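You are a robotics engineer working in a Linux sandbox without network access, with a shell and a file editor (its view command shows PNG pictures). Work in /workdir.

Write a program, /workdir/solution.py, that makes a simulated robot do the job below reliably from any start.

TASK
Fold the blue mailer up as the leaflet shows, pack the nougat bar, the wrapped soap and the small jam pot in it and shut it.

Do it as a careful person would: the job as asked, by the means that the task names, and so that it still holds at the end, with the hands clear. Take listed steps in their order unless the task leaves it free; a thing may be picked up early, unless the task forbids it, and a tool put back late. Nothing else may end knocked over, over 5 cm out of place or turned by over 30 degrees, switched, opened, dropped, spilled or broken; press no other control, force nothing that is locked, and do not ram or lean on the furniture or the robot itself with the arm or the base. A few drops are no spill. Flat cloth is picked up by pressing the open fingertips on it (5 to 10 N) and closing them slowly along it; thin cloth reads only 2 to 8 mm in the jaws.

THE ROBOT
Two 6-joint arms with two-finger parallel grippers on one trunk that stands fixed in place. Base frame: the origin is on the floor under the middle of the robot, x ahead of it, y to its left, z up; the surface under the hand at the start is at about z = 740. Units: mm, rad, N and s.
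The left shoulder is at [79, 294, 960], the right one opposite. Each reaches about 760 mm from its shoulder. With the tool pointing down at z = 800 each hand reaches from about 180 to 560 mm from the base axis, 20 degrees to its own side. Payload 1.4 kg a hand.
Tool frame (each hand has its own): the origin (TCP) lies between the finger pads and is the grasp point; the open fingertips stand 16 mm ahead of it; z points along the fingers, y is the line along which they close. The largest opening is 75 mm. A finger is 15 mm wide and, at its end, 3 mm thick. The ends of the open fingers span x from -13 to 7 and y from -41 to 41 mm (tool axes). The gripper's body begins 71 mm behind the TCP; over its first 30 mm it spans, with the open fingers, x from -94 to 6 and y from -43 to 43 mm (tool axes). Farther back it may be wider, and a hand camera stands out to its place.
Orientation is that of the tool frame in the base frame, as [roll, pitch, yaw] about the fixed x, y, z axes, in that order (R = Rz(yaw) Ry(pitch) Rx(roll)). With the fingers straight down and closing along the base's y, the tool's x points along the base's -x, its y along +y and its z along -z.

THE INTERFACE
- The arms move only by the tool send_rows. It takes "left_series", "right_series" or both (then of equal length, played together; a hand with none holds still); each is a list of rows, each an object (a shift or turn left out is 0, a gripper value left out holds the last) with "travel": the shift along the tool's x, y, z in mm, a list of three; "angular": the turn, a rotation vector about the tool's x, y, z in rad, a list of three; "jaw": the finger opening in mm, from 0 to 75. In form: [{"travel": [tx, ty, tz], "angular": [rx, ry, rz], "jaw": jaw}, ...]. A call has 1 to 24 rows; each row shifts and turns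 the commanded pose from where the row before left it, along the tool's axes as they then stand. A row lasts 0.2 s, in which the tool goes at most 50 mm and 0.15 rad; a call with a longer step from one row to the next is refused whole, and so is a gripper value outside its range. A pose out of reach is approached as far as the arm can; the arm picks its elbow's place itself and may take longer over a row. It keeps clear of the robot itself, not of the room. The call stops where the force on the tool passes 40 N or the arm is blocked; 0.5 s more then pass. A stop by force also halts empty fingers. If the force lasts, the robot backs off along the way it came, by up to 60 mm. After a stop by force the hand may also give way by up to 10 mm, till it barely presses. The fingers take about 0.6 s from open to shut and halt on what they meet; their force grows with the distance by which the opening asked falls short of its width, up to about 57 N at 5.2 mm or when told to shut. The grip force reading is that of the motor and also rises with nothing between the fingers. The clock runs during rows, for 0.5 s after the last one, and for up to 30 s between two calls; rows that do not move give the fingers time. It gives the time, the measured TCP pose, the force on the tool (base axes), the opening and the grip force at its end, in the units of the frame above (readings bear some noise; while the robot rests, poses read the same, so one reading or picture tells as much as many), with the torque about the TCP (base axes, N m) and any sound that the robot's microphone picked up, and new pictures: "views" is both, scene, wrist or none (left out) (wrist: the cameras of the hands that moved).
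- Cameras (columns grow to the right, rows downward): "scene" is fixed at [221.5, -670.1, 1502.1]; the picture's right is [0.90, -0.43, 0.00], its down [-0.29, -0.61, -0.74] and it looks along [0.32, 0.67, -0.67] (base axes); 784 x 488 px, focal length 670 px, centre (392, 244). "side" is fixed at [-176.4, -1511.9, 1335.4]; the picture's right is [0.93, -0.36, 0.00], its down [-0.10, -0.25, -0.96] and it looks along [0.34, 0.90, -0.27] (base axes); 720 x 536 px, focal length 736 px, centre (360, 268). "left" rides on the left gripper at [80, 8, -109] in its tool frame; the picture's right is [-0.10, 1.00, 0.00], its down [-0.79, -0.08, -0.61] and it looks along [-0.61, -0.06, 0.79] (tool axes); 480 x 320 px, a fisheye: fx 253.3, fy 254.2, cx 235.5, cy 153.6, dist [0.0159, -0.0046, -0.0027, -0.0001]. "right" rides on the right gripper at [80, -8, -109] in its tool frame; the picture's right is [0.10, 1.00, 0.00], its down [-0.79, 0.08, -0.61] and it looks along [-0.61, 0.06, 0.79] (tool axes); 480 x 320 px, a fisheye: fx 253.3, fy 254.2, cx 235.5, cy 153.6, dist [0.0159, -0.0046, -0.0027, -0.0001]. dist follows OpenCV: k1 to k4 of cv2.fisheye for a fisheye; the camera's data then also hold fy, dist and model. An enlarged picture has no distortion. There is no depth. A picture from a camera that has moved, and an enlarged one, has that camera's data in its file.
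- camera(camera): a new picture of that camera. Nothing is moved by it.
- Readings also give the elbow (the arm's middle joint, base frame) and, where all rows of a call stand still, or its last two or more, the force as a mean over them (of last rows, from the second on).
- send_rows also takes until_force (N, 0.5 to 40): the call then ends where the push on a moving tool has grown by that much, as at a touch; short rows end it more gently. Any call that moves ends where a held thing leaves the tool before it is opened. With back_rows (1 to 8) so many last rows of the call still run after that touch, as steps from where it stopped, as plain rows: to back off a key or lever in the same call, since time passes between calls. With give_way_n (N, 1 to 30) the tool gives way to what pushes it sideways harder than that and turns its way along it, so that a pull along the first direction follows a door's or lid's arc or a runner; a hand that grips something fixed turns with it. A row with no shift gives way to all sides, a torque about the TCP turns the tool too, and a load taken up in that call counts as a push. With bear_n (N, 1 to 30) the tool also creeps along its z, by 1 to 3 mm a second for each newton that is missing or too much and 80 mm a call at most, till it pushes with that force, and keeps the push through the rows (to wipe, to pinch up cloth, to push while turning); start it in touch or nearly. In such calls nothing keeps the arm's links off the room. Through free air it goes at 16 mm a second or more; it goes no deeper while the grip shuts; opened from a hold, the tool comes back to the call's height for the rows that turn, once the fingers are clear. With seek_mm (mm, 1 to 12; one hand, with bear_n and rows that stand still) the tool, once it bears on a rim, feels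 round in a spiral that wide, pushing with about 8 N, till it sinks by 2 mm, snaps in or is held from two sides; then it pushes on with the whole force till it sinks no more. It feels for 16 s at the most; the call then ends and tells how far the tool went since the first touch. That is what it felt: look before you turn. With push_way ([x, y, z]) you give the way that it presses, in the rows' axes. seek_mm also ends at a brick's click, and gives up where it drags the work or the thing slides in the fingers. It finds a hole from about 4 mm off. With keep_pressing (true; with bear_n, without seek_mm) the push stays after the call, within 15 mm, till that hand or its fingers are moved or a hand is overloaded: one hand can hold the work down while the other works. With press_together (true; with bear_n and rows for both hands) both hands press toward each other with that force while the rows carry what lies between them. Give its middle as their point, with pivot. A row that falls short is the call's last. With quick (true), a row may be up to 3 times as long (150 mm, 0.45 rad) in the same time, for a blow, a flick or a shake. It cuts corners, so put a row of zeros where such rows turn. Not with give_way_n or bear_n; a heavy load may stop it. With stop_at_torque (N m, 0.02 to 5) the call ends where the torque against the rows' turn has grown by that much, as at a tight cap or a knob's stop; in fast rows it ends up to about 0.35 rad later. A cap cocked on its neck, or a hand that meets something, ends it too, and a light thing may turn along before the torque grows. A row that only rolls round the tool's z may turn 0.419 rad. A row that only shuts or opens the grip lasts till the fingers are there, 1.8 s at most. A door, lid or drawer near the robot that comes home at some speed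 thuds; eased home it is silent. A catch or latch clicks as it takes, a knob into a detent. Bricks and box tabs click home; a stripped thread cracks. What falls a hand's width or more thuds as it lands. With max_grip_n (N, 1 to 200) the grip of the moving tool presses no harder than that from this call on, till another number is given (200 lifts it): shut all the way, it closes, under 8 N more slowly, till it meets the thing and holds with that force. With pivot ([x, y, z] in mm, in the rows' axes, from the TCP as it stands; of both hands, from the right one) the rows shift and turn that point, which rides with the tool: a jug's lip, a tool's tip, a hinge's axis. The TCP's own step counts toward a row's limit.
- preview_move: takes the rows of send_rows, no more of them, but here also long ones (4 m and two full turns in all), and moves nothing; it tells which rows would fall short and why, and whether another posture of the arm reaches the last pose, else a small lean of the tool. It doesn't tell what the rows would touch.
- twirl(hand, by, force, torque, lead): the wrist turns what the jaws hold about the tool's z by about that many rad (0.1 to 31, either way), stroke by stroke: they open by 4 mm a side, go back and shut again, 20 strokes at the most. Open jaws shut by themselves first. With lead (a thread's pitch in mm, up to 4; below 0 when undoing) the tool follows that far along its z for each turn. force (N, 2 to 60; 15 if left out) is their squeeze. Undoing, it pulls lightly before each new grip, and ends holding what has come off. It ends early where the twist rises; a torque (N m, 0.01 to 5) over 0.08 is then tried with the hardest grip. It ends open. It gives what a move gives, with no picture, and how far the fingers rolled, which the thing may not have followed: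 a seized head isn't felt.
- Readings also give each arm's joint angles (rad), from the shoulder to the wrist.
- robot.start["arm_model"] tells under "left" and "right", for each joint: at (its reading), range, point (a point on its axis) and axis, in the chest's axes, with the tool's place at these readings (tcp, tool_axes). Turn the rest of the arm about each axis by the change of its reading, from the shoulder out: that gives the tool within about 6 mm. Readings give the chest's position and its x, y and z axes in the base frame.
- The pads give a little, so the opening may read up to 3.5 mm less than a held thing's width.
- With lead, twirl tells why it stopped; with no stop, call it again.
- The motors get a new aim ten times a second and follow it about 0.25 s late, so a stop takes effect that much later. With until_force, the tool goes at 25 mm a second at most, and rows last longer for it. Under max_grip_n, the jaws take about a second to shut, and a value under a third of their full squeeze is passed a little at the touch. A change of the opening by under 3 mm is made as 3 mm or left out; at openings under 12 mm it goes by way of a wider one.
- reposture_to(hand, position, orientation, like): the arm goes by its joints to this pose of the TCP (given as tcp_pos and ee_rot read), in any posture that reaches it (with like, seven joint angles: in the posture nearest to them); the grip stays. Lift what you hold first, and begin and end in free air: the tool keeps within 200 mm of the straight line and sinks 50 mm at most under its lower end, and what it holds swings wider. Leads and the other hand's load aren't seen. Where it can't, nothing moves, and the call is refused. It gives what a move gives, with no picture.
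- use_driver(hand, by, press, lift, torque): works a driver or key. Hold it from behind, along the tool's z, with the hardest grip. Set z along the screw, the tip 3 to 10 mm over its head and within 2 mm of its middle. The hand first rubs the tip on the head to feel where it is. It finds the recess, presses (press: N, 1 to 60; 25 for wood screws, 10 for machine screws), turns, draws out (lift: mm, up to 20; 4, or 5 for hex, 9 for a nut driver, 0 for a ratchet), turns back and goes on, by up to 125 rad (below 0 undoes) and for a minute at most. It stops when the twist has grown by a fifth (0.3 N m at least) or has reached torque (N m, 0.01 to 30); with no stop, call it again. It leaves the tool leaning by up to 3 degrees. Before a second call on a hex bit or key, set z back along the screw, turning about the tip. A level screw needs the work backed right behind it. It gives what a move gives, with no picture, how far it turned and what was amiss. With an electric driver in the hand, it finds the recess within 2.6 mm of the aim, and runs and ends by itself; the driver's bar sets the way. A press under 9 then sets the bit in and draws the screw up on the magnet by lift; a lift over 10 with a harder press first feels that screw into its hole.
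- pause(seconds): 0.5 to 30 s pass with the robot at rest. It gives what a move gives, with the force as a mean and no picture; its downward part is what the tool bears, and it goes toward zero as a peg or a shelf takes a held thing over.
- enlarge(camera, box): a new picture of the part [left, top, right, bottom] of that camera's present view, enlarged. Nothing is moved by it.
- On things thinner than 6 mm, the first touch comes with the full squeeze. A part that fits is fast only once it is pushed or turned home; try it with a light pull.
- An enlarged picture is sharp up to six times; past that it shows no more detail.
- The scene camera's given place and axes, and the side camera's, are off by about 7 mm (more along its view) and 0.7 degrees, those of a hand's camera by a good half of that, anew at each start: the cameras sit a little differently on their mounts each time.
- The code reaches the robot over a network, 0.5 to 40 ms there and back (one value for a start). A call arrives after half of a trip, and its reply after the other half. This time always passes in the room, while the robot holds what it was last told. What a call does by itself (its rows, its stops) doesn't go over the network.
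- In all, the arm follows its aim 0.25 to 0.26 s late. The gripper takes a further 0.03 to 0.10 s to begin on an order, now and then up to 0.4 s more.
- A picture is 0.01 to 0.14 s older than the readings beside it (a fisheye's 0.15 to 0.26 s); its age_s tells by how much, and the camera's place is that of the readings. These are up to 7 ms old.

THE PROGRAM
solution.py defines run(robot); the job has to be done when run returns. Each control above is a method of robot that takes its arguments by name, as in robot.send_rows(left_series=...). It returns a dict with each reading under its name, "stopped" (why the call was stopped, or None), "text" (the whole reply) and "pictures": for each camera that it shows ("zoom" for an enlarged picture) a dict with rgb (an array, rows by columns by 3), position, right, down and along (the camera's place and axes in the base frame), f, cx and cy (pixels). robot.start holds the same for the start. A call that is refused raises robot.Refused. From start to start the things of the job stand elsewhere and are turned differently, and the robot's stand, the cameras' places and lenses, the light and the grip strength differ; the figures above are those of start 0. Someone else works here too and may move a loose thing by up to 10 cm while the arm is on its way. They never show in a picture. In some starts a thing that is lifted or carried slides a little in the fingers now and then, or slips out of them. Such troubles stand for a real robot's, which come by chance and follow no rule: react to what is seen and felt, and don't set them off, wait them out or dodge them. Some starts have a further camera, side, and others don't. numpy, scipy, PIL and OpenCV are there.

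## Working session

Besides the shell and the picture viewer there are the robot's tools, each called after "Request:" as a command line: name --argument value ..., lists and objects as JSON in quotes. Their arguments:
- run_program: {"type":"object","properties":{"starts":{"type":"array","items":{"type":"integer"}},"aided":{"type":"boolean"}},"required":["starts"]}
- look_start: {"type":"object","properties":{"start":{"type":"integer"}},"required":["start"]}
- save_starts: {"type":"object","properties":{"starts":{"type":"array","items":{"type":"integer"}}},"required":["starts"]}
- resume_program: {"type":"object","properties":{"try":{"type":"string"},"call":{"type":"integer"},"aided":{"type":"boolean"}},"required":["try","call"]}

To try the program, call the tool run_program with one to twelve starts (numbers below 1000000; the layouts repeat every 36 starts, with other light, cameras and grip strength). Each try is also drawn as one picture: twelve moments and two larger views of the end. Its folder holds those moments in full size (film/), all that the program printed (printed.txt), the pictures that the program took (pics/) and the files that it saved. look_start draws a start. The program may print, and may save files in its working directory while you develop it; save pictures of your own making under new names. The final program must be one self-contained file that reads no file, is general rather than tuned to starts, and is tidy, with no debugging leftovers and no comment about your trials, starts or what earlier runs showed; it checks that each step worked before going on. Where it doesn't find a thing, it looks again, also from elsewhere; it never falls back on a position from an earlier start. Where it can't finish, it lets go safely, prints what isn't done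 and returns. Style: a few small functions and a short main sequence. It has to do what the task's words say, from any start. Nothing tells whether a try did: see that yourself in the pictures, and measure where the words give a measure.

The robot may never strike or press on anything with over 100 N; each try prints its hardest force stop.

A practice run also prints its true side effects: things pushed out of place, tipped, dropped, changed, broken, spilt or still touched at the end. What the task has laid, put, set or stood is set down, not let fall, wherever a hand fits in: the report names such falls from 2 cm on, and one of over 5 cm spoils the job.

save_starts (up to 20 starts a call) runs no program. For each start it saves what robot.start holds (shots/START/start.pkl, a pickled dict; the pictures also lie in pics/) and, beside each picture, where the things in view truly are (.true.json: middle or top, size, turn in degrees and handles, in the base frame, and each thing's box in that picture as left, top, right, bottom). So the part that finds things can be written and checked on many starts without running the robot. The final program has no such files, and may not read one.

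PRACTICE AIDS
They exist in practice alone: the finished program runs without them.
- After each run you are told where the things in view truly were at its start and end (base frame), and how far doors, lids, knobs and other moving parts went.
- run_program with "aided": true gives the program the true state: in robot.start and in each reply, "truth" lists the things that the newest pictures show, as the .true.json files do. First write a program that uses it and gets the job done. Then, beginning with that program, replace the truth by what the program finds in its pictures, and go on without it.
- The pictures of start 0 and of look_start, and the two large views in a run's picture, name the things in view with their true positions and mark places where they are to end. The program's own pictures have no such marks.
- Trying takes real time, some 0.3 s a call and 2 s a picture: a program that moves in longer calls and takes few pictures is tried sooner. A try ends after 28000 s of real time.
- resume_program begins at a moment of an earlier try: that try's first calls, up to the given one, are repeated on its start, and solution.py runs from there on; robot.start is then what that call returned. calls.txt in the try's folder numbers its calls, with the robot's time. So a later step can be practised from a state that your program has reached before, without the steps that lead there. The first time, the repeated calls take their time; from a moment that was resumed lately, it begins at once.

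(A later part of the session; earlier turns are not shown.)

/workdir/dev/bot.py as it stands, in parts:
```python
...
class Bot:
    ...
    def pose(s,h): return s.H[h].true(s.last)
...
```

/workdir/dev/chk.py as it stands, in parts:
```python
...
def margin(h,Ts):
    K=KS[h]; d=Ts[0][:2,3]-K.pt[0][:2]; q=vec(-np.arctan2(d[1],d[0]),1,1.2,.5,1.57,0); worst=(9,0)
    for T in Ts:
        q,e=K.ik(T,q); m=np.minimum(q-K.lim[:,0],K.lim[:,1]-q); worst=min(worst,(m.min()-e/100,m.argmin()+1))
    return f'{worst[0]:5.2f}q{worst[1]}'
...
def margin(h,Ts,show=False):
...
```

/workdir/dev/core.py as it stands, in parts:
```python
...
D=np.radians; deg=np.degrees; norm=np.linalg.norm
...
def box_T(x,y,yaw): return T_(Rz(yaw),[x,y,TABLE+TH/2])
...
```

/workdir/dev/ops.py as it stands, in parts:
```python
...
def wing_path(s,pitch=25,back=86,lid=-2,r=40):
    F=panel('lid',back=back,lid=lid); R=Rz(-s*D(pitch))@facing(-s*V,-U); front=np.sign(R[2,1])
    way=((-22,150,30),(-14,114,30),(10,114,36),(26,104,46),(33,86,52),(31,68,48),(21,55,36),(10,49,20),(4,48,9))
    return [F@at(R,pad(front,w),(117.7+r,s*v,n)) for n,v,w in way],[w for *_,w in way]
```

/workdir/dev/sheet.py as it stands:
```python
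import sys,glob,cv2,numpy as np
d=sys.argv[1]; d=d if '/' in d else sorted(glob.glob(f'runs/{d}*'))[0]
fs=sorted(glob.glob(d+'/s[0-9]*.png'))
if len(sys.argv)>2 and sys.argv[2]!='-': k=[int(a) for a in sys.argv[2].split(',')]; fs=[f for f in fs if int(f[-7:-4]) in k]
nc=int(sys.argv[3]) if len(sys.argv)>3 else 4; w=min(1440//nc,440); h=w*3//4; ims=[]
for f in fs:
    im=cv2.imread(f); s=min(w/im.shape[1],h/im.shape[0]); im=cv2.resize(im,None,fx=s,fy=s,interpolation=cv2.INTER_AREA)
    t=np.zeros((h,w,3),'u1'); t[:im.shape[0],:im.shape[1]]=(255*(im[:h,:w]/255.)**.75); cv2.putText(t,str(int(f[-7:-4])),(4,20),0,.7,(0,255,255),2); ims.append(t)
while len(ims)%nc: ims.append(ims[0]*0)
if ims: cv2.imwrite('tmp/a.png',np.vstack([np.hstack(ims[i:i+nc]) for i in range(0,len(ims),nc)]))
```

```bash
cd /workdir; cat dev/bot.py dev/help.py; cat dev/mk.sh dev/lg.sh
```

```text
LOG=open('log.txt','w')
def log(*a): print(*a,file=LOG,flush=True)
GIVE=1/np.array([200,280,240,20,14,10.])+D(np.array([0,.06,0,.46,.3,0]))
REC=[]
SAG=D(np.array([0,.06,0,.46,.3,0])); 
CAL_SD=np.r_[200*D(np.array([.5,.7,.7,3,2,4])),[200*D(.3)]*3,[6]*3,[200*D(.4)]*3,[10]*3]
TIP=vec(5,1.5,13.6)
class Hand:
    def __init__(s,start,h):
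        s.h=h; s.side=1 if h=='left' else -1; s.K=Kin(start,h); s.cmd=read_T(start,h); s.q=joints(start,h); s.jaw=75
        s.mount=inv(s.cmd)@cam_T(start['pictures'][h]); s.x=np.zeros(18); s.shift=np.zeros(3)
    def sag(s,q):
        T,P,A=s.K.fk(q,True); g=ap(T,[-44,0,-100])*.7+P[5]*.35+P[4]*.45
        return SAG*np.array([np.cross(g-1.5*P[i],[0,0,-9.81e-3])@A[i] for i in range(6)])
    def cam(s,q,x=None,read=None,sag=None):
        x=s.x if x is None else x
        T=s.K.fk(q+x[:6]/200+(s.sag(q) if sag is None else sag))
        T=T@s.mount if read is None else T@inv(s.K.fk(q))@read
        return about(s.K.pt[0],x[12:15]/200)@T_(None,x[15:])@nudge(T,x[6:12])
    def tool_of(s,C): return C@inv(s.mount)@T_(None,s.shift)
    def true(s,r): return s.tool_of(s.cam(joints(r,s.h),read=read_T(r,s.h)@s.mount))
    def loaded(s,C,q,f):
        if not f.any(): return C
        T,P,A=s.K.fk(q,True); tau=np.cross(A,ap(T,[0,0,16])-P)@f/1000
        return s.K.fk(q+tau*GIVE)@inv(T)@C
    def solve(s,T,q):
        C=T
        for _ in range(3):
            q,e=s.K.ik(C,q); C=T@inv(s.tool_of(s.cam(q)))@s.K.fk(q)
        return C,q,e
def tip_shift(c,T,jaw):
    f=smooth(c,1.); b=blueness(f); found=[]
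    P=np.array([[TIP[0],sg*(jaw/2+TIP[1]),TIP[2]] for sg in(-1,1)])
    for u,v in project(c,ap(inv(T),P)).astype(int):
        x0,y0=max(0,u-55),max(0,v-55); w=b[y0:v+75,x0:u+55]
        m=cv2.morphologyEx((w<.55*np.median(w[:12])).astype('u1'),cv2.MORPH_OPEN,np.ones((3,3),'u1'))
        lab=cv2.connectedComponents(m)[1]; ids=lab[-1][lab[-1]>0]
        if not len(ids): return None
        ys,xs=np.nonzero(lab==np.bincount(ids).argmax()); top=ys.min()
        found.append([x0+xs[ys<top+5].mean()+.5,y0+top])
    res=lambda x:(project(c,ap(inv(T),P+x))-found).ravel()
    x,_=gn(res,np.zeros(3)); log('  tips',x,res(x))
    return x if abs(res(x)).max()<3 and norm(x)<14 else None
def steps(A,B,step,turn): E=inv(A)@B; return max(1,int(np.ceil(max(norm(E[:3,3])/step,norm(logm(E[:3,:3]))/turn))))
def between(A,B,n): w=logm(A[:3,:3].T@B[:3,:3]); return [T_(A[:3,:3]@rv(w*i/n),A[:3,3]+(B-A)[:3,3]*i/n) for i in range(1,n+1)]
class Bot:
    def __init__(s,robot):
        s.r=robot; s.last=robot.start; s.H={h:Hand(robot.start,h) for h in('left','right')}; s.obs=[]; s.box=None; s.n=0; s.cams=robot.start['pictures']
    def pose(s,h): return s.H[h].true(s.last)
    def aim(s,h):
        H=s.H[h]
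        if getattr(H,'goal',None) is not None: return H.goal
        q,_=H.K.ik(H.cmd,H.q); return H.tool_of(H.cam(q))
    def run(s,paths,jaw={},step=40,turn=.12,push={},**kw):
        """paths: hand -> list of true poses (same length); played together"""
        cur={h:s.aim(h) for h in paths}; seq={h:[] for h in paths}; js={h:[] for h in jaw}
        for k in range(len(next(iter(paths.values())))):
            n=2 if k==0 and any(norm(getattr(s.H[h],'push',0)-np.array(push.get(h,0)))>1 for h in paths) else 1
            for h in paths:
                E=inv(cur[h])@paths[h][k]; n=max(n,int(np.ceil(max(norm(E[:3,3])/step,norm(logm(E[:3,:3]))/turn))))
            for h in paths:
                A,B=cur[h],paths[h][k]; w=logm(A[:3,:3].T@B[:3,:3])
                seq[h]+=[T_(A[:3,:3]@rv(w*i/n),A[:3,3]+(B-A)[:3,3]*i/n) for i in range(1,n+1)]; cur[h]=B
                if h in jaw: js[h]+=list(np.linspace(jaw[h][max(k-1,0)],jaw[h][k],n+1)[1:]) if np.ndim(jaw[h]) else [jaw[h]]*n
        N=len(seq[h]); F0={h:getattr(s.H[h],'push',np.zeros(3)) for h in paths}
        for h in paths: s.H[h].push=np.array(push.get(h,np.zeros(3)),float)
        rows={h:[] for h in paths}
        for i in range(N):
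            C={}
            for h in paths:
                H=s.H[h]; T=H.goal=seq[h][i]; c,H.q,e=H.solve(T,H.q); C[h]=H.loaded(c,H.q,F0[h]+(H.push-F0[h])*min(1,(i+1)/min(N,3)))
                if e>2: log('  unreachable',h,T[:3,3],round(e,1),H.q)
            n=max(steps(s.H[h].cmd,C[h],49,.145) for h in paths)
            for h in paths:
                H=s.H[h]
                for T in between(H.cmd,C[h],n):
                    E=inv(H.cmd)@T; H.cmd=T; rows[h].append({'travel':E[:3,3].tolist(),'angular':logm(E[:3,:3]).tolist(),**({'jaw':float(js[h][i])} if h in jaw else {})})
        N=len(rows[h])
        for i in range(0,N,24):
            s.last=s.r.send_rows(**{h+'_series':rows[h][i:i+24] for h in paths},**(kw if i+24>=N else {k:v for k,v in kw.items() if k!='views'})); s.n+=1
            extra=[l for l in s.last['text'].split('\n') if not any(k in l for k in('clock','tcp_pos','ee_rot','_force','mean force','_torque','grip_width','joint angles','elbow','allow a turn','chest'))]
            if extra: log('   TEXT',extra)
            if s.last['stopped'] or 'out of reach' in s.last['text']:
                for h in paths: s.H[h].cmd=read_T(s.last,h); s.H[h].q=joints(s.last,h); s.H[h].goal=None; s.H[h].push=np.zeros(3)
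                break
        for h in paths:
            if h in jaw: s.H[h].jaw=js[h][-1]
            REC.append((h,s.H[h].K.ik(s.H[h].cmd,s.H[h].q)[0],joints(s.last,h),s.last[h+'_contact_force'],s.last[h+'_wrist_torque'],s.last['stopped'])); pickle.dump(REC,open('rec.pkl','wb'))
            M=s.pose(h); B=inv(s.B()) if s.box is not None else np.eye(4)
            log(s.n,h[0],s.last['clock'],'to',ap(B@cur[h],[0,0,16])+[0,0,TH/2],'err',B[:3,:3]@(M-cur[h])[:3,3],'F',B[:3,:3]@s.last[h+'_contact_force'],'w',s.last[h+'_grip_width'],s.last['stopped'] or '',s.last.get('sound',''),'|',truth(s.last) if h==list(paths)[-1] else '')
        return s.last
    def go(s,h,*Ts,jaw=None,push=(0,0,0),**kw): return s.run({h:list(Ts) or [s.aim(h)]},{} if jaw is None else {h:jaw},push={h:s.B()[:3,:3]@push if s.box is not None else push},**kw)
    def B(s): return s.box if s.box.ndim==2 else box_T(*s.box)
    def cam(s,h,r): return s.H[h].cam(joints(r,h),read=cam_T(r['pictures'][h]))
    def observe_flat(s,h,r):
        c=r['pictures'][h]; T=s.cam(h,r); box=s.box
        if sum(o[0]==h for o in s.obs)<2: box=find_blank([(c,T)],s.box[2]+D(np.arange(-10,10.1,2)),s.box)[1:]
        fit=fit_flat(c,inv(box_T(*box))@T)
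        if fit is None: log('no fit',h); return False
        q=joints(r,h); cov=np.linalg.inv(fit[1])*.4+np.diag([.6]*3+[.7]*3)**2
        s.obs.append((h,q,cam_T(c),s.H[h].sag(q),fit[0],np.linalg.cholesky(np.linalg.inv(cov)).T))
        def res(X,raw=False):
            out=[]; Bi=inv(box_T(X[0],X[1],X[2]/200))
            for h,q,rd,sg,M,W in s.obs:
                E=inv(M)@Bi@s.H[h].cam(q,X[3:21] if h=='left' else X[21:],rd,sg); e=np.r_[200*logm(E[:3,:3]),E[:3,3]]; out+=list(e if raw else W@e)
            return np.array(out) if raw else np.r_[out,X[3:]/np.tile(CAL_SD,2)]
        X=np.r_[s.box[:2],s.box[2]*200,s.H['left'].x,s.H['right'].x]; e0=res(X,True)[-6:]
        X,_=gn(res,X,2); s.box=vec(X[0],X[1],X[2]/200); s.H['left'].x=X[3:21]; s.H['right'].x=X[21:]
        log('  cal',h,'pre',e0,'post',res(X,True)[-6:],'box',s.box[:2],round(deg(s.box[2]),2)); return True
def tool_R(az,lean=0,side=0,roll=0): return Rz(az)@Ry(-D(lean))@Rx(D(side))@Rz(D(roll))@DOWN
def calibrate(b):
    st=b.r.start; sc,*box=find_blank([(c,cam_T(c)) for c in st['pictures'].values()],D(np.arange(-70,71,3))); b.box=np.array(box); log('blank',sc,box)
    for h in('left','right'): b.observe_flat(h,st)
    for h,o in(('right','left'),('left','right')):
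        H=b.H[h]; b.go(o,T_(DOWN,[270,-H.side*330,960])); c=ap(b.B(),[30,0,0]); d=c[:2]-H.K.pt[0][:2]; az=np.arctan2(d[1],d[0])
        for lean,side,roll,z in((10,0,0,170),(10,20,70,120),(35,0,60,130),(40,-15,-10,90),(30,10,-70,130),(0,-20,-70,110),(0,0,0,70)):
            for extra in range(0,60,5):
                R=tool_R(az,lean+extra,side,roll); T=T_(R,c+[0,0,z]-R@[0,0,1]*[1,1,0]*z)
                if H.K.ik(T,H.q)[1]<1: break
            b.go(h,T); r=b.go(h,views='wrist'); b.observe_flat(h,r)
        z=b.r.enlarge(camera=h,box=[150,90,330,170])['pictures']['zoom']; b.n+=1
        H.shift=tip_shift(z,inv(read_T(r,h))@cam_T(z),r[h+'_grip_width'])
        b.go(h,T_(DOWN,[290,H.side*250,950]))
def save(b,name):
    pickle.dump({'H':{h:dict(H.__dict__,K=dict(H.K.__dict__)) for h,H in b.H.items()},'rest':{k:v for k,v in b.__dict__.items() if k not in('r','H','last','obs')}},open(name+'.pkl','wb')); log('SAVED',name,'at call',b.n)
def load(robot,path):
    d=pickle.load(open('/workdir/runs/'+path+'.pkl','rb')); b=Bot.__new__(Bot); b.__dict__.update(d['rest']); b.r=robot; b.last=robot.start; b.H={}
    for h,v in d['H'].items():
        H=b.H[h]=Hand.__new__(Hand); H.__dict__.update(v); H.K=Kin.__new__(Kin); H.K.__dict__.update(v['K'])
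    return b
def truth(r):
    sh=lambda n:''.join(w[0] for w in n.split()[2:])
    return ' '.join(f"{sh(t['name'])}={t['now']:.0f}" for t in r.get('truth',[]) if 'now' in t and abs(t['now'])>.5)+' '+' '.join(f"{t['name'][:6]}{t['centre']} yaw{t['yaw']} tilt{t['tilt']}" for t in r.get('truth',[]) if t['name']=='blue mailer')
def snap(b,cam='side',half=170,at=(0,0,40)):
    c=b.cams[cam]; P=ap(b.B(),at); u,v=project(c,ap(inv(cam_T(c)),P)); k=half*c['f']/norm(P-c['position']); H,W=c['rgb'].shape[:2]
    r=b.r.enlarge(camera=cam,box=[max(0,int(u-k*W/H)),max(0,int(v-k)),min(W,int(u+k*W/H)),min(H,int(v+k))]); b.n+=1
    b.k=getattr(b,'k',0)+1; cv2.imwrite(f's{b.k:03d}.png',r['pictures']['zoom']['rgb'][...,::-1]); log('   SNAP',b.k,truth(r)); return r
U,V,Z=np.eye(3)
def at(R,pt,P): return T_(R,np.asarray(P,float)-R@np.asarray(pt,float))
def facing(z,x):
    z=unit(z); x=unit(np.asarray(x,float)-z*(z@x)); return np.stack([x,np.cross(z,x),z],1)
def pad(sg,w): return vec(-1.5,sg*w/2,16)
END=vec(-1.5,0,16)
def mv(b,h,*Ts,**kw): return b.go(h,*[b.B()@T for T in Ts],**kw)
def wsnap(b,h,box=None):
    r=b.r.enlarge(camera=h,box=box) if box else b.r.camera(camera=h); b.n+=1
    b.k=getattr(b,'k',0)+1; cv2.imwrite(f's{b.k:03d}.png',r['pictures']['zoom' if box else h]['rgb'][...,::-1]); log('   SNAP',b.k,truth(r)); return r
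def ang(r,name):
    for t in r.get('truth',[]):
        if t['name']=='blue mailer '+name: return t['now']
def tbox(r):
    t=[t for t in r.get('truth',[]) if t['name']=='blue mailer']
    return vec(*t[0]['centre'][:2],D(t[0]['yaw']+90)) if t else None
def tsync(b,cam='scene'):
    r=b.r.camera(camera=cam); b.n+=1; t=tbox(r)
    if t is not None:
        if not hasattr(b,'toff'): b.toff=b.box-t
        b.box=t+b.toff
    log('   T',truth(r)); return r
def panel(name,**a): return frames(a)[name]
def tcentre(r,name='blue mailer'):
    return next((vec(*t['centre']) for t in r.get('truth',[]) if t['name']==name),None)
def keep(b,name):
    """dev: both wrist pictures with poses and truth, for offline work"""
    out={}
    for h in b.H:
        r=wsnap(b,h); r={**b.last,**r}; out[h]=(r['pictures'][h],b.cam(h,r),b.pose(h),r.get('truth'))
    pickle.dump(out,open(name+'.pics.pkl','wb'))
def tall(b,*cams):
    seen={}
    for c in cams or('scene','side','left','right'):
        r=b.r.camera(camera=c); b.n+=1
        for t in r.get('truth',[]): seen[t['name']]=t
    r={'truth':list(seen.values())}; log('   T',truth(r)); return r
up=lambda z,u=0,v=0:T_(None,[u,v,z])
cd /workdir; cat dev/core.py dev/vis.py dev/bot.py dev/help.py dev/ops.py - > solution.py
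cd /workdir; d=$(ls -dt runs/* | head -1); echo $d; tr -s ' ' < $d/log.txt | sed -E "s/ [a-z]+=-?[0-3]\b//g; s/blue m//; s/\.0([], ])/\1/g; s/ stopped in row.*\|/ STOP |/; s/\[ /[/g" | cut -c1-${1:-190} | grep -vE "${2:-SNAP}"; python3 dev/sheet.py $d ${3:--} ${4:-4}
```

```bash
cd /workdir; cat dev/ops.py dev/chk.py
```

```text
def toggle(b,h,v,amax):
    R=lambda a:Ry(D(a))@facing(-Z,-V); p=vec(-47,v,TH/2); P=-25*Z
    mv(b,h,at(R(-2),pad(-1,72),p+28*Z),at(R(-2),pad(-1,72),p+4*Z),jaw=72)
    mv(b,h,at(R(-2),pad(-1,72),p),step=2,push=P)
    w=mv(b,h,*[at(R(-2),pad(-1,72),p+U*k) for k in(.2,.4,.6)],jaw=0,max_grip_n=10,push=P)[h+'_grip_width']; p=p-U*(72-w)/2
    mv(b,h,*[at(R(a),pad(-1,w),p) for a in np.linspace(0,amax,8)[1:]],push=P)
    b.go(h,jaw=75,push=P,max_grip_n=200); mv(b,h,at(R(5),pad(-1,w),p+40*Z))
def wall_grip(r,v,gam=0): return at(Rz(D(gam))@facing(U,-V),END,(-56.5-r,v,0))
def fork(b,h,v,rest,lean=20):
    R=Ry(-D(lean))@facing(-Z,-V); edge=lambda a:ap(panel('front',front=a),[-117.7,v,-TH/2])
    d=(edge(rest)[2]+TH/2-2)/np.cos(D(lean)); pose=lambda a,w:at(R,pad(1,w)-d*Z,edge(a)); w=lambda a:d*np.tan(D(90-lean-a))+TH
    w0=w(rest)+8
    mv(b,h,T_(None,[-7,0,30])@pose(rest,w0),T_(None,[-7,0,1])@pose(rest,w0),jaw=w0); mv(b,h,pose(rest,w0-4),step=4)
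    mv(b,h,*[pose(a,w(a)) for a in np.linspace(rest,rest+3,5)],jaw=0,max_grip_n=12,push=-5*Z)
    mv(b,h,*[pose(a,w(a)) for a in np.linspace(rest+3,rest+13,5)[1:]],push=-5*Z)
    mv(b,h,*[pose(a,w(a)) for a in np.linspace(rest+13,90-lean,9)[1:]],jaw=0,max_grip_n=200,push=-6*Z)
    mv(b,h,panel('front',front=88)@wall_grip(63-d,v),push=-4*Z)
    mv(b,h,*[panel('front',front=88)@wall_grip(r,v) for r in np.linspace(62-d,24,7)],jaw=9)
    mv(b,h,panel('front',front=88)@wall_grip(24.2,v),jaw=0)
FINGER=np.array([(x,sg*t,z) for z,t,xs in((16,3,(5,-8)),(5,4.5,(6,-17)),(-5,6,(6.5,-25)),(-15,7.5,(7,-34)),(-25,9,(8,-45)),(-37,13,(9,-60))) for x in xs for sg in(1,-1)],float)
def ear_path(R,wall,ang,s,r,angles,rho=38):
    sg=-1 if wall=='front' else 1; F=panel(wall,**{wall:ang}); out=[]
    P=(FINGER-END)@R.T@F[:3,:3]; P=P[r+sg*P[:,0]<57]
    for e in angles:
        e=D(e); n=vec(0,-s*np.sin(e),np.cos(e)); p=P[(P@n).argmax()]
        out.append(at(R,END,ap(F,vec(sg*(56.5+r),s*(89.9+rho*np.cos(e)),rho*np.sin(e))-n*TH/2-p*[0,1,1])))
    return out
def leaning(back,side,cam): return facing(vec(np.tan(D(back)),-np.tan(D(side)),-1),cam)
def straddle(s,side,lean): return Rx(-s*D(side))@Ry(-D(lean))@facing(-Z,-U)
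def rod(s,az,pitch):
    a,p=D(az),D(pitch); return facing(vec(np.sin(a)*np.cos(p),-s*np.cos(a)*np.cos(p),-np.sin(p)),vec(-np.cos(a),-s*np.sin(a),0))
def notch(s,pitch=12,depth=17): return [at(rod(s,20,pitch),END,(u,s*(89.9-depth),z+1)) for u,z in((38,95),(38,62),(30,60),(20,56),(10,51),(0,46))]
def back_ear(s,wall,az,pitch,r):
    way=((0,-22,172),(0,-16,124),(.05,2,127),(.2,20,122),(.5,34,106),(.75,37,86),(.9,29,64),(1,18,55),(1,10,52),(1,5,52))
    return [at(rod(s,25+k*(az-25),32+k*(pitch-32)),END,ap(panel('back',back=wall),(56.5+r,s*v,n))) for k,n,v in way]
def caliper(s,fold,u,lean,low=32):
    f=D(fold); rho=np.interp(fold,(90,150),(45,51)); inner=vec(93.3-6.8*np.sin(f/2),61+6.8*np.cos(f/2))+rho*vec(-np.sin(f),np.cos(f))+TH/2*vec(np.cos(f),np.sin(f))
    d=vec(94.6,low)-inner; c=inner+d/2
    return at(straddle(s,deg(np.arctan2(-d[1],d[0])),lean),END,(u,s*c[0],c[1])),norm(d)
def raise_side(s,u,lean):
    T,w=caliper(s,70,u,lean); way=((198,35,0),(180,62,0),(152,88,0),(120,98,w/2),(95,106,w),(72,105,w),(56,94,w))
    return [at(T[:3,:3],pad(-s,k),(u,s*v,z)) for v,z,k in way]+[T],[k for _,_,k in way]+[w]
def front_ear(s,side,r=32):
    R=leaning(0,s*side,s*V); rear=np.sign(R[0,1]); way=((-74,125,44),(-50,127,44),(-33,120,44),(-21,104,44),(-19,85,44),(-26,68,38),(-38,58,24),(-50,56,10))
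    return [at(R,pad(rear,w),(u,s*v,r)) for u,v,w in way],[w for *_,w in way]
def astride(s,z,w=9,u=-8,lean=30): return at(straddle(s,0,lean),END,(u,s*(94.5-w/2),z))
def side_wall(b,h,o,W):
    s=b.H[h].side; u=-8; P,Wd=raise_side(s,u,30); tip=lambda v,z:at(P[0][:3,:3],END,(u,s*v,z))
    G=inv(b.B())@b.aim(o); K=up(25)@about(vec(0,-s*93.3,0),s*D(14)*U)
    b.go(h,W@tip(260,130),W@tip(260,55),jaw=0); b.go(o,b.B()@K@G,W@K@G,step=25); b.box=W
    mv(b,h,tip(190,55)); b.run({h:[W@P[1]],o:[W@G]},step=15,push={o:-5*Z})
    mv(b,h,*P[2:5],jaw=Wd[2:5],step=20); mv(b,h,*P[5:],jaw=Wd[5:],step=15)
    Ts,ws=zip(*[caliper(s,f,u,30,np.interp(f,(90,150),(32,13))) for f in(90,105,120,135,148)]); mv(b,h,*Ts,jaw=ws); wsnap(b,h)
    ws=(38,32,25,18,11); mv(b,h,*[astride(s,9+i,w-2) for i,w in enumerate(ws)],jaw=ws)
    mv(b,h,*[astride(s,z) for z in(13.5,14,14.5)],jaw=0); wsnap(b,h)
    mv(b,h,astride(s,15),astride(s,16),astride(s,76),jaw=22); mv(b,h,astride(s,72,13),astride(s,69,13),astride(s,66,13),jaw=0)
    mv(b,h,astride(s,61,13),push=-15*Z,step=2); mv(b,h,astride(s,75,13)); wsnap(b,h)
def hold_side(b,h,u=-8,lean=30):
    s=b.H[h].side; T=lambda z:astride(s,z,9,u,lean)
    mv(b,h,T(80),T(78),T(50),T(26),jaw=26); mv(b,h,T(25),T(24.5),T(24),jaw=0)
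def front_grip(s,z,side=0,v=45,wall=86): return panel('front',front=wall)@at(Rz(-s*D(side))@facing(U,s*V),END,(-56.5-z,s*v,0))
def tuck_grip(s,tilt=0): return at(Rz(-s*D(tilt))@facing(-s*V,-U),END,(227.5+29,s*60,0))
def wing_path(s,pitch=25,back=86,lid=-2,r=40):
    F=panel('lid',back=back,lid=lid); R=Rz(-s*D(pitch))@facing(-s*V,-U); front=np.sign(R[2,1])
    way=((-22,150,30),(-14,114,30),(10,114,36),(26,104,46),(33,86,52),(31,68,48),(21,55,36),(10,49,20),(4,48,9))
    return [F@at(R,pad(front,w),(117.7+r,s*v,n)) for n,v,w in way],[w for *_,w in way]
for f in('core','help','ops'): exec(open(f'/workdir/dev/{f}.py').read())
from scipy.spatial import ConvexHull
_st=pickle.load(open('/workdir/shots/1/start.pkl','rb')); KS={h:Kin(_st,h) for h in('left','right')}
def _box(x,y,z): return np.array([(a,b,c) for a in x for b in y for c in z],float)
def parts(w):
    P={}
    for sg in(1,-1):
        P['f+' if sg>0 else 'f-']=np.array([(x,sg*(w/2+y),z) for z,t,xs in((16,3,(5,-8)),(-11,7,(7,-30)),(-30,10,(8,-50))) for x in xs for y in(0,t)])
        P['g+' if sg>0 else 'g-']=np.array([(x,sg*(w/2+y),z) for z,t,xs in((-30,10,(8,-50)),(-50,18,(10,-90)),(-55,18,(10,-90))) for x in xs for y in(0,t)])
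    P['body']=_box((-100,10),(-45,45),(-55,-85)); P['cyl']=_box((-76,-12),(-32,32),(-85,-200)); P['cam']=_box((70,100),(-22,22),(-97,-127))
    P['bar']=np.array([(x,y,z+k) for x,z in((0,-85),(85,-112)) for y in(-14,14) for k in(-5,5)],float)
    return P
_G={}
for n,(_,_,_,poly) in PANELS.items():
    p=np.array(poly,float); g=np.stack(np.meshgrid(np.arange(p[:,0].min(),p[:,0].max(),4),np.arange(p[:,1].min(),p[:,1].max(),4)),-1).reshape(-1,2)
    g=np.vstack([g[inside(p,g)]]+[np.linspace(a,b,int(norm(b-a)/2)+2) for a,b in zip(p,np.roll(p,-1,0))]); _G[n]=np.c_[g,0*g[:,0]]
def near(T,w,ang,lim=8,table=True):
    F=frames(ang); out={}
    for pn,P in parts(w).items():
        eq=ConvexHull(P).equations
        for n in PANELS:
            d=(ap(inv(T)@F[n],_G[n])@eq[:,:3].T+eq[:,3]).max(1).min()-TH/2
            if d<lim: out[pn+':'+n]=round(d)
        d=ap(T,P)[:,2].min()+TH/2
        if table and d<lim: out[pn+':table']=round(d)
    return out
def reach(h,T):
    K=KS[h]; d=T[:2,3]-K.pt[0][:2]; best=None
    for q in(vec(-np.arctan2(d[1],d[0]),1,1.2,.5,1.57,0),K.q0):
        q,e=K.ik(T,q)
        if best is None or e<best[1]: best=q,e
    q,e=best; m=np.minimum(q-K.lim[:,0],K.lim[:,1]-q); return f'e{e:.0f}' if e>1 else f'q{m.argmin()+1}:{m.min():.2f}'
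def pushed(T,w,ang,name,e0):
    eqs=[ConvexHull(P).equations for P in parts(w).values()]
    for e in np.arange(e0,181,2):
        Q=ap(inv(T)@frames({**ang,name:e})[name],_G[name])
        if min((Q@eq[:,:3].T+eq[:,3]).max(1).min() for eq in eqs)>TH/2: return e
    return 999
def margin(h,Ts):
    K=KS[h]; d=Ts[0][:2,3]-K.pt[0][:2]; q=vec(-np.arctan2(d[1],d[0]),1,1.2,.5,1.57,0); worst=(9,0)
    for T in Ts:
        q,e=K.ik(T,q); m=np.minimum(q-K.lim[:,0],K.lim[:,1]-q); worst=min(worst,(m.min()-e/100,m.argmin()+1))
    return f'{worst[0]:5.2f}q{worst[1]}'
def between(A,B,n): w=logm(A[:3,:3].T@B[:3,:3]); return [T_(A[:3,:3]@rv(w*i/n),A[:3,3]+(B-A)[:3,3]*i/n) for i in range(1,n+1)]
def dense(Ts,ws,n=6): return [(T,w) for A,B,a,c in zip(Ts,Ts[1:],ws,ws[1:]) for T,w in zip(between(A,B,n),np.linspace(a,c,n+1)[1:])]
def margin(h,Ts,show=False):
    K=KS[h]; d=Ts[0][:2,3]-K.pt[0][:2]; az=-np.arctan2(d[1],d[0]); H=T_(DOWN,[290,K.pt[0][1]*.8,950]); q0,_=K.ik(H,K.q0)
    for T in between(H,Ts[0],12): q0,_=K.ik(T,q0)
    best=(-99,0)
    for q in(q0,vec(az,1,1.2,.5,1.57,0)):
        worst=(9,0); Q=[]
        for T in Ts:
            q,e=K.ik(T,q); Q.append(q); m=np.minimum(q-K.lim[:,0],K.lim[:,1]-q); worst=min(worst,(m.min()-e/100,m.argmin()+1))
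        if worst>best: best=worst; bq=Q
    if show: print(np.round(bq[0],2).tolist(),np.round(bq[-1],2).tolist())
    return f'{best[0]:5.2f}q{best[1]}'
```

```bash
cd /workdir; cat dev/vis.py; for r in 026 027 028 029 033 034 042 043 044 045; do d=$(ls -d runs/${r}_*); echo "== $d"; awk '/^def run\(robot\)/{p=1} p' $d/solution.py; done
```

```text
OUT_N,OUT_P,OUT_D=outline()
def smooth(c,s=.6): return cv2.GaussianBlur(c['rgb'].astype('f4'),(0,0),s)
def blueness(f): return (f[...,2]-f[...,0])/(f.sum(-1)+30)
def gn(res,x,n=3):
    for _ in range(n):
        r=res(x); J=np.stack([(res(x+1e-2*d)-r)/1e-2 for d in np.eye(len(x))],1)
        x=x-np.linalg.lstsq(J,r,rcond=None)[0]
    return x,J.T@J
def top_view(c,T,x0,y0,w,h,px,z=TABLE+TH):
    x,y=np.meshgrid(x0+px*np.arange(w),y0+px*np.arange(h))
    Pc=ap(inv(T),np.stack([x,y,0*x+z],-1)); uv=project(c,Pc); H,W=c['rgb'].shape[:2]
    ok=(Pc[...,2]>.3*norm(Pc,axis=-1))&(uv[...,0]>1)&(uv[...,0]<W-1)&(uv[...,1]>1)&(uv[...,1]<H-1)
    return sample(smooth(c),uv),ok
def find_blank(views,yaws,near=None):
    px=5.; x0,y0=(-150,-850) if near is None else (near[0]-400,near[1]-400); w,h=(240,300) if near is None else (161,161)
    ev=np.zeros((h,w),'f4')
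    for c,T in views:
        f,ok=top_view(c,T,x0,y0,w,h,px); b=blueness(f); ev+=ok*((b>.1)*1.-(b<-.08))
    best=(-1e9,)
    for a in yaws:
        t=np.zeros((133,133),'u1')
        for _,_,_,poly in PANELS.values(): cv2.fillPoly(t,[np.round((np.array(poly)@Rz(a)[:2,:2].T/px+66)*16).astype('i4')],1,shift=4)
        t=2.*t-cv2.dilate(t,np.ones((9,9),'u1'))
        m=cv2.matchTemplate(ev,t.astype('f4'),cv2.TM_CCORR); j,i=np.unravel_index(m.argmax(),m.shape)
        best=max(best,(m[j,i]/(t>0).sum(),x0+px*(i+66),y0+px*(j+66),a))
    return best
def edge_search(c,f,uv,n,rng):
    H,W=f.shape[:2]; s=np.arange(-rng-3,rng+3.01,.5); U=uv[:,None]+n[:,None]*s[None,:,None]
    F=sample(f,U); b=blueness(F); ok=(U[...,0]>2)&(U[...,0]<W-2)&(U[...,1]>2)&(U[...,1]<H-2)
    g=np.where((b[:,:-12]>.08)&(b[:,12:]<-.05)&ok[:,:-12]&ok[:,12:],b[:,4:-8]-b[:,8:-4],0); k=g.argmax(1)
    d=F[...,2]-F[...,0]; seg=np.take_along_axis(d,k[:,None]+np.arange(13),1)
    fr=np.clip((seg-seg[:,-1:])/(seg[:,:1]-seg[:,-1:]+1e-6),0,1)
    return uv+n*(s[k]+.5*(fr.sum(1)-.5))[:,None],g.max(1)>.05
def nudge(T,x): return T@T_(rv(x[:3]/200),x[3:6])
def fit_flat(c,T,ranges=(16,10,6,4,3,3)):
    f=smooth(c); z=np.full((len(OUT_P),1),TH/2); P=np.c_[OUT_P,z]
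    for rng in ranges:
        pr=lambda Q,T=T:project(c,ap(inv(T),Q))
        uv=pr(P); n=(pr(np.c_[OUT_P+OUT_D[:,::-1]*[1,-1],z])-uv)[:,::-1]*[1,-1]; n/=norm(n,axis=1)[:,None]+1e-9
        n*=np.sign(((pr(np.c_[OUT_P+OUT_D,z])-uv)*n).sum(1))[:,None]
        tgt,g=edge_search(c,f,uv,n,rng)
        if g.sum()<40: return None
        err=lambda x:((pr(P[g],nudge(T,x))-tgt[g])*n[g]).sum(1)
        x=np.zeros(6)
        for _ in range(4):
            w=1/np.sqrt(1+(err(x)/max(.4,rng/6))**2); x,Hs=gn(lambda x:np.r_[w*err(x),x*.01],x,1)
        e=abs(err(x)); T=nudge(T,x)
    return (T,Hs) if np.median(e)<.5 else None
== runs/026_start1
def run(robot):
    b=load(robot,'008_start1/cal')
    for H in b.H.values(): H.shift[2]+=2.4
    tsync(b); h='right'; v=-25
    for i in range(2): toggle(b,h,v,32); r=tsync(b)
    fork(b,h,v,ang(r,'front wall'),14); snap(b); tsync(b); save(b,'pinch')
    A=lambda a:panel('front',front=a)@wall_grip(24,v)
    W=T_(Rz(D(20))@Rx(D(35)),[300,-80,980])@T_(None,[56.5,0,0])
    b.go('left',T_(DOWN,[280,330,1000]))
    b.go(h,T_(None,[0,0,60])@b.B()@A(85),T_(None,[0,0,220])@b.B()@A(62),W@A(62),step=25,turn=.1); b.W=W
    b.go(h); tsync(b,'side'); save(b,'air'); snap(b,half=300,at=(0,0,200))
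== runs/027_start1
def run(robot):
    b=load(robot,'026_start1/air'); r=tsync(b,'side'); phi=ang(r,'front wall')
    W=b.W; hinge=W@T_(None,[-56.5,0,0]); base=lambda be:hinge@T_(Ry(-D(be)))@T_(None,[56.5,0,0])
    d=tcentre(r)+[*b.toff[:2],0]-base(phi-62)[:3,3]; log('d',d,W[:3,:3].T@d); hinge=T_(None,d)@hinge
    G=lambda v:at(facing(-V,-U),END,(88,v,0)); h='left'; b0=phi-62
    b.go(h,base(b0)@G(200),jaw=70); keep(b,'air'); b.go(h,base(b0)@G(100),step=25); b.go(h,base(b0)@G(98),base(b0)@G(100),jaw=0,step=1)
    S=lambda:snap(b,half=230,at=(0,60,230)); S(); b.hinge=hinge; b.b0=b0; save(b,'both')
    b.go(h,*[base(be)@G(100) for be in np.linspace(b0,30,9)[1:]]); 
    b.go(h,*[base(be)@G(100) for be in np.linspace(30,85,9)[1:]]); S()
    b.go(h,*[base(be)@G(100) for be in np.linspace(85,0,12)[1:]]); 
    for a0,a1 in((0,90),(90,125),(125,160),(160,85)):
        b.go(h,*[base(0)@panel('back',back=a)@G(100) for a in np.linspace(a0,a1,abs(a1-a0)//7+1)[1:]]); S()
    b.go(h,jaw=60); b.go(h,base(0)@panel('back',back=85)@G(190)); S(); save(b,'walls')
== runs/028_start1
def run(robot):
    b=load(robot,'027_start1/walls'); tsync(b,'side'); h='right'; v=-25; W=b.W
    b.go('left',T_(DOWN,[280,330,1000]))
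    A=lambda a:panel('front',front=a)@wall_grip(24,v)
    for a in(62,90,120,90,62,40,62): b.go(h,W@A(a),W@A(a),W@A(a),turn=.08); log('a',a)
    b.box=vec(425,-180,D(-10))
    b.go(h,T_(None,[0,0,150])@b.B()@A(62),T_(None,[0,0,40])@b.B()@A(70),T_(None,[0,0,6])@b.B()@A(80),step=20); b.go(h,jaw=40); b.go(h,T_(None,[0,0,60])@b.aim(h)); tsync(b); snap(b)
== runs/029_start1
def run(robot):
    b=load(robot,'027_start1/both'); r=tsync(b,'side'); hinge=b.hinge; b0=b.b0
    base=lambda be:hinge@T_(Ry(-D(be)))@T_(None,[56.5,0,0]); G=lambda v:at(facing(-V,-U),END,(88,v,0)); h='left'
    S=lambda:snap(b,half=230,at=(0,60,230))
    def front(a0,a1): b.go(h,*[base(be-62)@G(100) for be in np.linspace(a0,a1,abs(a1-a0)//7+2)[1:]])
    def back(a0,a1,f): b.go(h,*[base(f-62)@panel('back',back=a)@G(100) for a in np.linspace(a0,a1,abs(a1-a0)//7+2)[1:]])
    front(30,145); front(145,160); front(160,15)
    back(0,140,15); back(140,160,15); S(); back(160,175,15); back(175,190,15); S(); back(190,90,15)
    b.go(h,*[base(f-62)@panel('back',back=90)@G(100) for f in(30,45,60)])
    b.go(h,jaw=60); b.go(h,base(0)@panel('back',back=85)@G(190)); save(b,'walls')
    h='right'; v=-25; A=lambda a:panel('front',front=a)@wall_grip(30,v)
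    b.go('left',T_(DOWN,[280,330,1000])); b.box=vec(425,-180,D(-25))
    b.go(h,T_(None,[0,0,150])@b.B()@A(62),T_(None,[0,0,40])@b.B()@A(70),T_(None,[0,0,2])@b.B()@A(88),step=20); b.go(h,jaw=40); b.go(h,T_(None,[0,0,60])@b.aim(h)); tsync(b); save(b,'down'); snap(b)
== runs/033_start1
def run(robot):
    b=load(robot,'030_start1/ears'); tsync(b)
    G=inv(b.B())@b.aim('right'); N=vec(395,-280,D(-12)); b.go('left',T_(None,[-40,80,60])@b.aim('left'))
    b.go('right',*[box_T(*(b.box+(N-b.box)*k))@G for k in(.25,.5,.75,1)],step=20); b.box=N; tsync(b); log(b.box)
    b.G=inv(b.B())@b.aim('right'); mv(b,'right',b.G,push=-10*Z)
    P=back_ear(1,64,46,40,24)
    mv(b,'left',T_(None,[-30,40,90])@P[0],P[0],P[1],jaw=0)
    mv(b,'left',*P[2:],step=15); snap(b)
    N=notch(1)
    mv(b,'left',P[-3],T_(None,[-10,10,70])@P[-3],T_(None,[0,10,10])@N[0],N[0]); snap(b); save(b,'ears')
    mv(b,'left',N[1],step=12,push=-6*Z); snap(b)
    mv(b,'left',*N[2:4],step=6,push=-8*Z); snap(b)
    mv(b,'left',*N[4:],step=6,push=-8*Z); snap(b)
    mv(b,'left',T_(None,[0,0,.5])@N[-1],push=-18*Z); snap(b)
    mv(b,'right',b.G,jaw=40); mv(b,'right',b.G@T_(None,[0,0,-50]),T_(None,[0,-60,40])@b.G@T_(None,[0,0,-50])); snap(b); snap(b,'scene'); wsnap(b,'left'); save(b,'notch')
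== runs/034_start1
def run(robot):
    b=load(robot,'033_start1/notch'); tsync(b); h='right'; s=-1
    P=back_ear(s,91,80,56,30)
    mv(b,h,T_(None,[-30,-40,90])@P[0],P[0],P[1],jaw=0)
    mv(b,h,*P[2:],step=15); snap(b)
    F=ear_path(leaning(10,-20,-V),'front',90,s,35,[-25,0,20,40,60,80,100,120,135,150,160,168])
    mv(b,h,P[-3],T_(None,[-10,0,70])@P[-3],T_(None,[0,-10,70])@F[0],F[0])
    mv(b,h,*F[1:],step=15); snap(b)
    mv(b,h,F[-4],T_(None,[0,0,70])@F[-4]); tsync(b); save(b,'ears')
    lift_edge(b,h,s); save(b,'lifted')
== runs/042_start1
def run(robot):
    b=load(robot,'034_start1/ears'); tsync(b)
    G=at(straddle(-1,0,38),END,(7,-89.9,11)); N=inv(b.B())@b.aim('left'); zz=lambda:ap(inv(b.B())@b.pose('left'),END)
    z0=zz(); log('z0',z0)
    mv(b,'right',up(90,-40)@G,up(53,-30)@G,jaw=44); mv(b,'right',up(3)@G,step=15)
    for f,k in((8,0),(4,0),(3,1.5),(3,3),(3,4.5),(3,6),(3,7.5)):
        mv(b,'left',up(k)@N,push=-f*Z); log('dz',zz()-z0); r=tall(b,'left')
        if (ang(tall(b,'side'),'back wall') or ang(r,'back wall') or ang(r,'front wall')+3.5)<89.5: break
    mv(b,'right',up(2)@G,up(1)@G,G,jaw=0)
    s=1; h='left'; u=-8; lean=30; P,Wd=raise_side(s,u,lean); tip=lambda v,z:at(P[0][:3,:3],END,(u,s*v,z))
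    W=box_T(385,-175,D(-25))
    b.go('left',b.B()@up(10)@N,b.B()@up(50)@N,b.B()@up(80,-20,80)@N,W@tip(260,130),W@tip(260,55)); tsync(b); tall(b,'side'); save(b,'pinch')
    G=inv(b.B())@b.pose('right'); K=up(25)@about(vec(0,-93.3,0),D(14)*U)
    b.go('right',b.B()@K@G,W@K@G,step=25); b.box=W
    mv(b,h,tip(190,55))
    b.run({'left':[W@P[1]],'right':[W@G]},step=15); mv(b,'right',G,push=-5*Z)
    mv(b,h,*P[2:5],jaw=Wd[2:5],step=20); save(b,'up')
    mv(b,h,*P[5:],jaw=Wd[5:],step=15); snap(b); save(b,'roll')
    for fs in((90,105,120),(135,150),(165,180)):
        Ts,ws=zip(*[caliper(s,f,u,lean) for f in fs]); mv(b,h,*Ts,jaw=ws); wsnap(b,h)
    mv(b,h,T_(None,[0,0,-1.5])@Ts[-1],jaw=0); snap(b); wsnap(b,h); save(b,'click')
== runs/043_start1
def run(robot):
    b=load(robot,'042_start1/click'); h='left'; T=lambda z,w:at(straddle(1,0,30),END,(-8,95.5-w/2,z))
    mv(b,h,T(30,30),T(22,38),T(10,42),jaw=[30,38,42]); wsnap(b,h)
    mv(b,h,T(10,34),T(11,26),T(12,18),T(13,11),jaw=[34,26,18,11]); wsnap(b,h)
    mv(b,h,T(13.5,10),T(14,10),T(14.5,10),jaw=0); wsnap(b,h); save(b,'sq')
    mv(b,h,T(15,14),T(16,20),T(17,30),jaw=40); wsnap(b,h)
== runs/044_start1
def run(robot):
    b=load(robot,'043_start1/sq'); h='left'; T=lambda z,v:at(straddle(1,0,15),END,(-8,v,z))
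    G=inv(b.B())@b.aim(h)
    mv(b,h,up(2)@G,up(30)@G,T(75,89),jaw=22); mv(b,h,T(72,88),T(69,88),T(66,88),jaw=0)
    for f in(8,16,24):
        r=mv(b,h,T(61,88),push=-f*Z,step=2); log({k:v for k,v in r.items() if 'sound' in k}); tall(b,'side')
    mv(b,h,T(80,88)); wsnap(b,h); tall(b,'side')
    mv(b,h,T(150,30)); wsnap(b,h); wsnap(b,h,[200,60,400,200])
== runs/045_start1
def run(robot):
    b=load(robot,'043_start1/sq'); h='left'; s=1
    mv(b,h,astride(s,15),astride(s,16),astride(s,76),jaw=22); mv(b,h,astride(s,72,13),astride(s,69,13),astride(s,66,13),jaw=0)
    mv(b,h,astride(s,61,13),push=-15*Z,step=2); mv(b,h,astride(s,75,13))
    hold_side(b,h); G=inv(b.B())@b.aim('right')
    mv(b,'right',up(1)@G,up(2)@G,up(3)@G,up(70,-30)@G,jaw=30); tall(b,'side','scene'); save(b,'left')
    side_wall(b,'right','left',box_T(400,-175,D(-10))); tall(b,'side','scene'); snap(b); save(b,'tray')
```

View /workdir/start0/pics/000_scene.png

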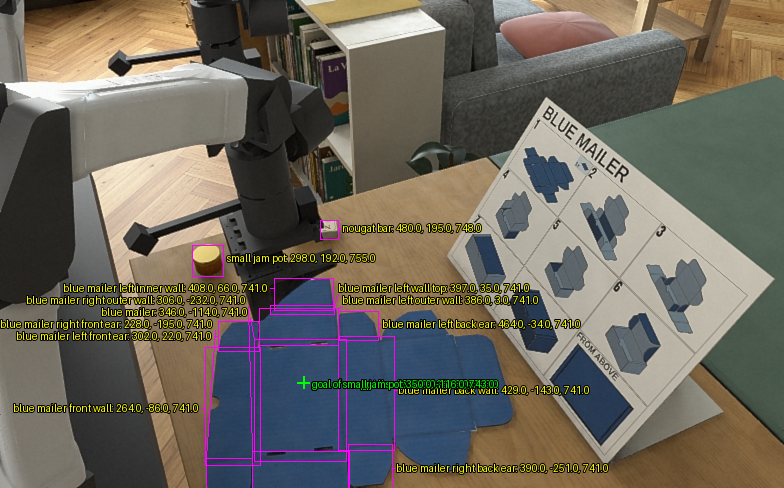

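```bash
cd /workdir; ls runs/045_start1; tail -8 runs/045_start1/log.txt | cut -c1-330; cp runs/045_start1/$(ls runs/045_start1 | grep '^s0' | tail -1) tmp/a.png
```

```text
calls.txt
film
film.png
left.pkl
log.txt
pics
printed.txt
rec.pkl
s031.png
s032.png
s033.png
s034.png
solution.py
tray.pkl
   TEXT ['heard: click, click', 'stops so far: 1, the hardest at 40 N', 'stopped in row 3 (right hand): the force on the tool passed its limit at 40 N (the readings are from after the stop); the commanded pose is now the measured one']
215 r 274.7 to [ -9.3 -88.   61.5] err [-0.6  0.7  0.7] F [-2.5 -0.7  4. ] w 0.0 stopped in row 3 (right hand): the force on the tool passed its limit at 40 N (the readings are from after the stop); the commanded pose is now the measured one  | liw=90 low=90 lwt=91 rwt=95 lfe=90 lbe=90 rfe=90 riw=85 row=90 rbe=90 blue m[399.0, -
   TEXT ['stops so far: 1, the hardest at 40 N']
216 r 275.4 to [ -9.3 -88.   75.5] err [-2.5 -2.7 -3.7] F [-0.2 -0.  -6.5] w 0.0   | liw=89 low=90 lwt=91 rwt=90 lfe=90 lbe=90 riw=89 rfe=90 row=90 rbe=90 blue m[396.0, -186.0, 746.0] yaw-101.0 tilt3
   SNAP 33 liw=89 low=90 lwt=91 rwt=90 lfe=90 lbe=90 riw=89 rfe=90 row=90 rbe=90 blue m[396.0, -186.0, 746.0] yaw-101.0 tilt3
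   T liw=89 low=90 lwt=91 rwt=90 lfe=90 lbe=90 riw=89 rfe=90 row=90 rbe=90 blue m[396.0, -186.0, 746.0] yaw-101.0 tilt3
   SNAP 34 liw=89 low=90 lwt=91 rwt=90 lfe=90 lbe=90 riw=89 rfe=90 row=90 rbe=90 blue m[396.0, -186.0, 746.0] yaw-101.0 tilt3
SAVED tray at call 220
```

View /workdir/tmp/a.png

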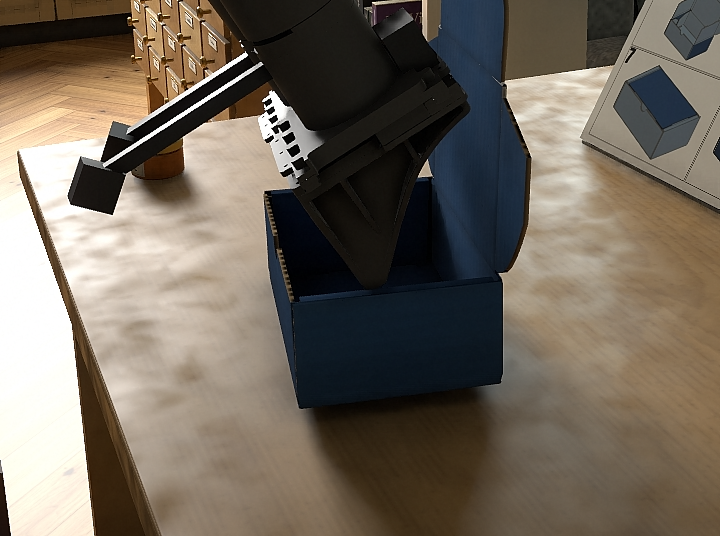

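```bash
cd /workdir; cat > tmp/w1.py <<'E'
exec(open('/workdir/dev/chk.py').read())
for pose in[(400,-175,-10),(400,-100,-10),(400,-50,0),(380,0,0),(430,0,0),(400,-100,15),(400,-100,-25),(450,-100,0)]:
    W=box_T(pose[0],pose[1],D(pose[2])); o=f'{pose} '
    for h,s in(('left',1),('right',-1)):
        o+=h[0]+': '
        for pitch in(5,15,25,40):
            Ts,ws=wing_path(s,pitch,back=90,lid=0,r=45); o+=margin(h,[W@T for T in Ts])+' '
    print(o)
W=box_T(400,-50,0)
for h,s in(('left',1),('right',-1)):
  for pitch in(10,25,40):
    Ts,ws=wing_path(s,pitch,back=90,lid=0,r=45); print(h,pitch,margin(h,[W@T for T in Ts],True))
E
python3 tmp/w1.py
```

```text
(400, -175, -10) l:  0.14q5  0.28q5  0.45q5  0.56q4 r: -1.48q4 -0.59q6 -0.21q6  0.19q6 
(400, -100, -10) l:  0.05q5  0.23q5  0.41q5  0.51q4 r: -0.70q6 -0.08q6  0.24q6  0.46q6 
(400, -50, 0) l:  0.07q5  0.24q5  0.42q5  0.69q5 r: -0.69q4 -0.08q6  0.24q6  0.44q6 
(380, 0, 0) l: -0.32q6  0.23q5  0.40q5  0.63q6 r: -0.33q6  0.23q5  0.40q5  0.63q6 
(430, 0, 0) l: -0.12q4  0.23q5  0.40q5  0.57q4 r: -0.12q4  0.23q5  0.40q5  0.57q4 
(400, -100, 15) l:  0.16q4  0.49q5  0.62q5  0.84q5 r: -1.51q4 -1.44q4 -1.32q4 -0.88q4 
(400, -100, -25) l: -0.72q3 -0.78q4 -0.40q4 -0.40q3 r:  0.05q5  0.23q5  0.41q5  0.69q5 
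(450, -100, 0) l:  0.14q5  0.28q5  0.45q5  0.71q5 r: -1.24q4 -2.38q2 -0.41q4  0.15q4 
[0.06, 0.8, 1.67, 0.32, 0.19, -1.21] [0.32, 0.74, 1.98, -0.63, 0.36, -0.49]
left 10  0.15q5
[0.12, 0.73, 1.58, 0.57, 0.45, -1.29] [0.37, 0.64, 1.81, 0.03, 0.57, -0.83]
left 25  0.42q5
[0.2, 0.7, 1.48, 0.72, 0.72, -1.27] [0.45, 0.64, 1.61, 0.41, 0.81, -0.93]
left 40  0.69q5
[-0.17, 1.12, 1.09, 1.54, 0.23, -2.06] [0.07, 0.69, 1.89, 0.16, 0.19, -1.16]
right 10 -0.30q4
[-0.11, 0.86, 1.35, 1.16, 0.45, -1.82] [0.14, 0.61, 1.8, 0.45, 0.46, -1.26]
right 25  0.24q6
[-0.03, 0.74, 1.41, 1.03, 0.7, -1.62] [0.22, 0.57, 1.71, 0.61, 0.73, -1.23]
right 40  0.44q6
```

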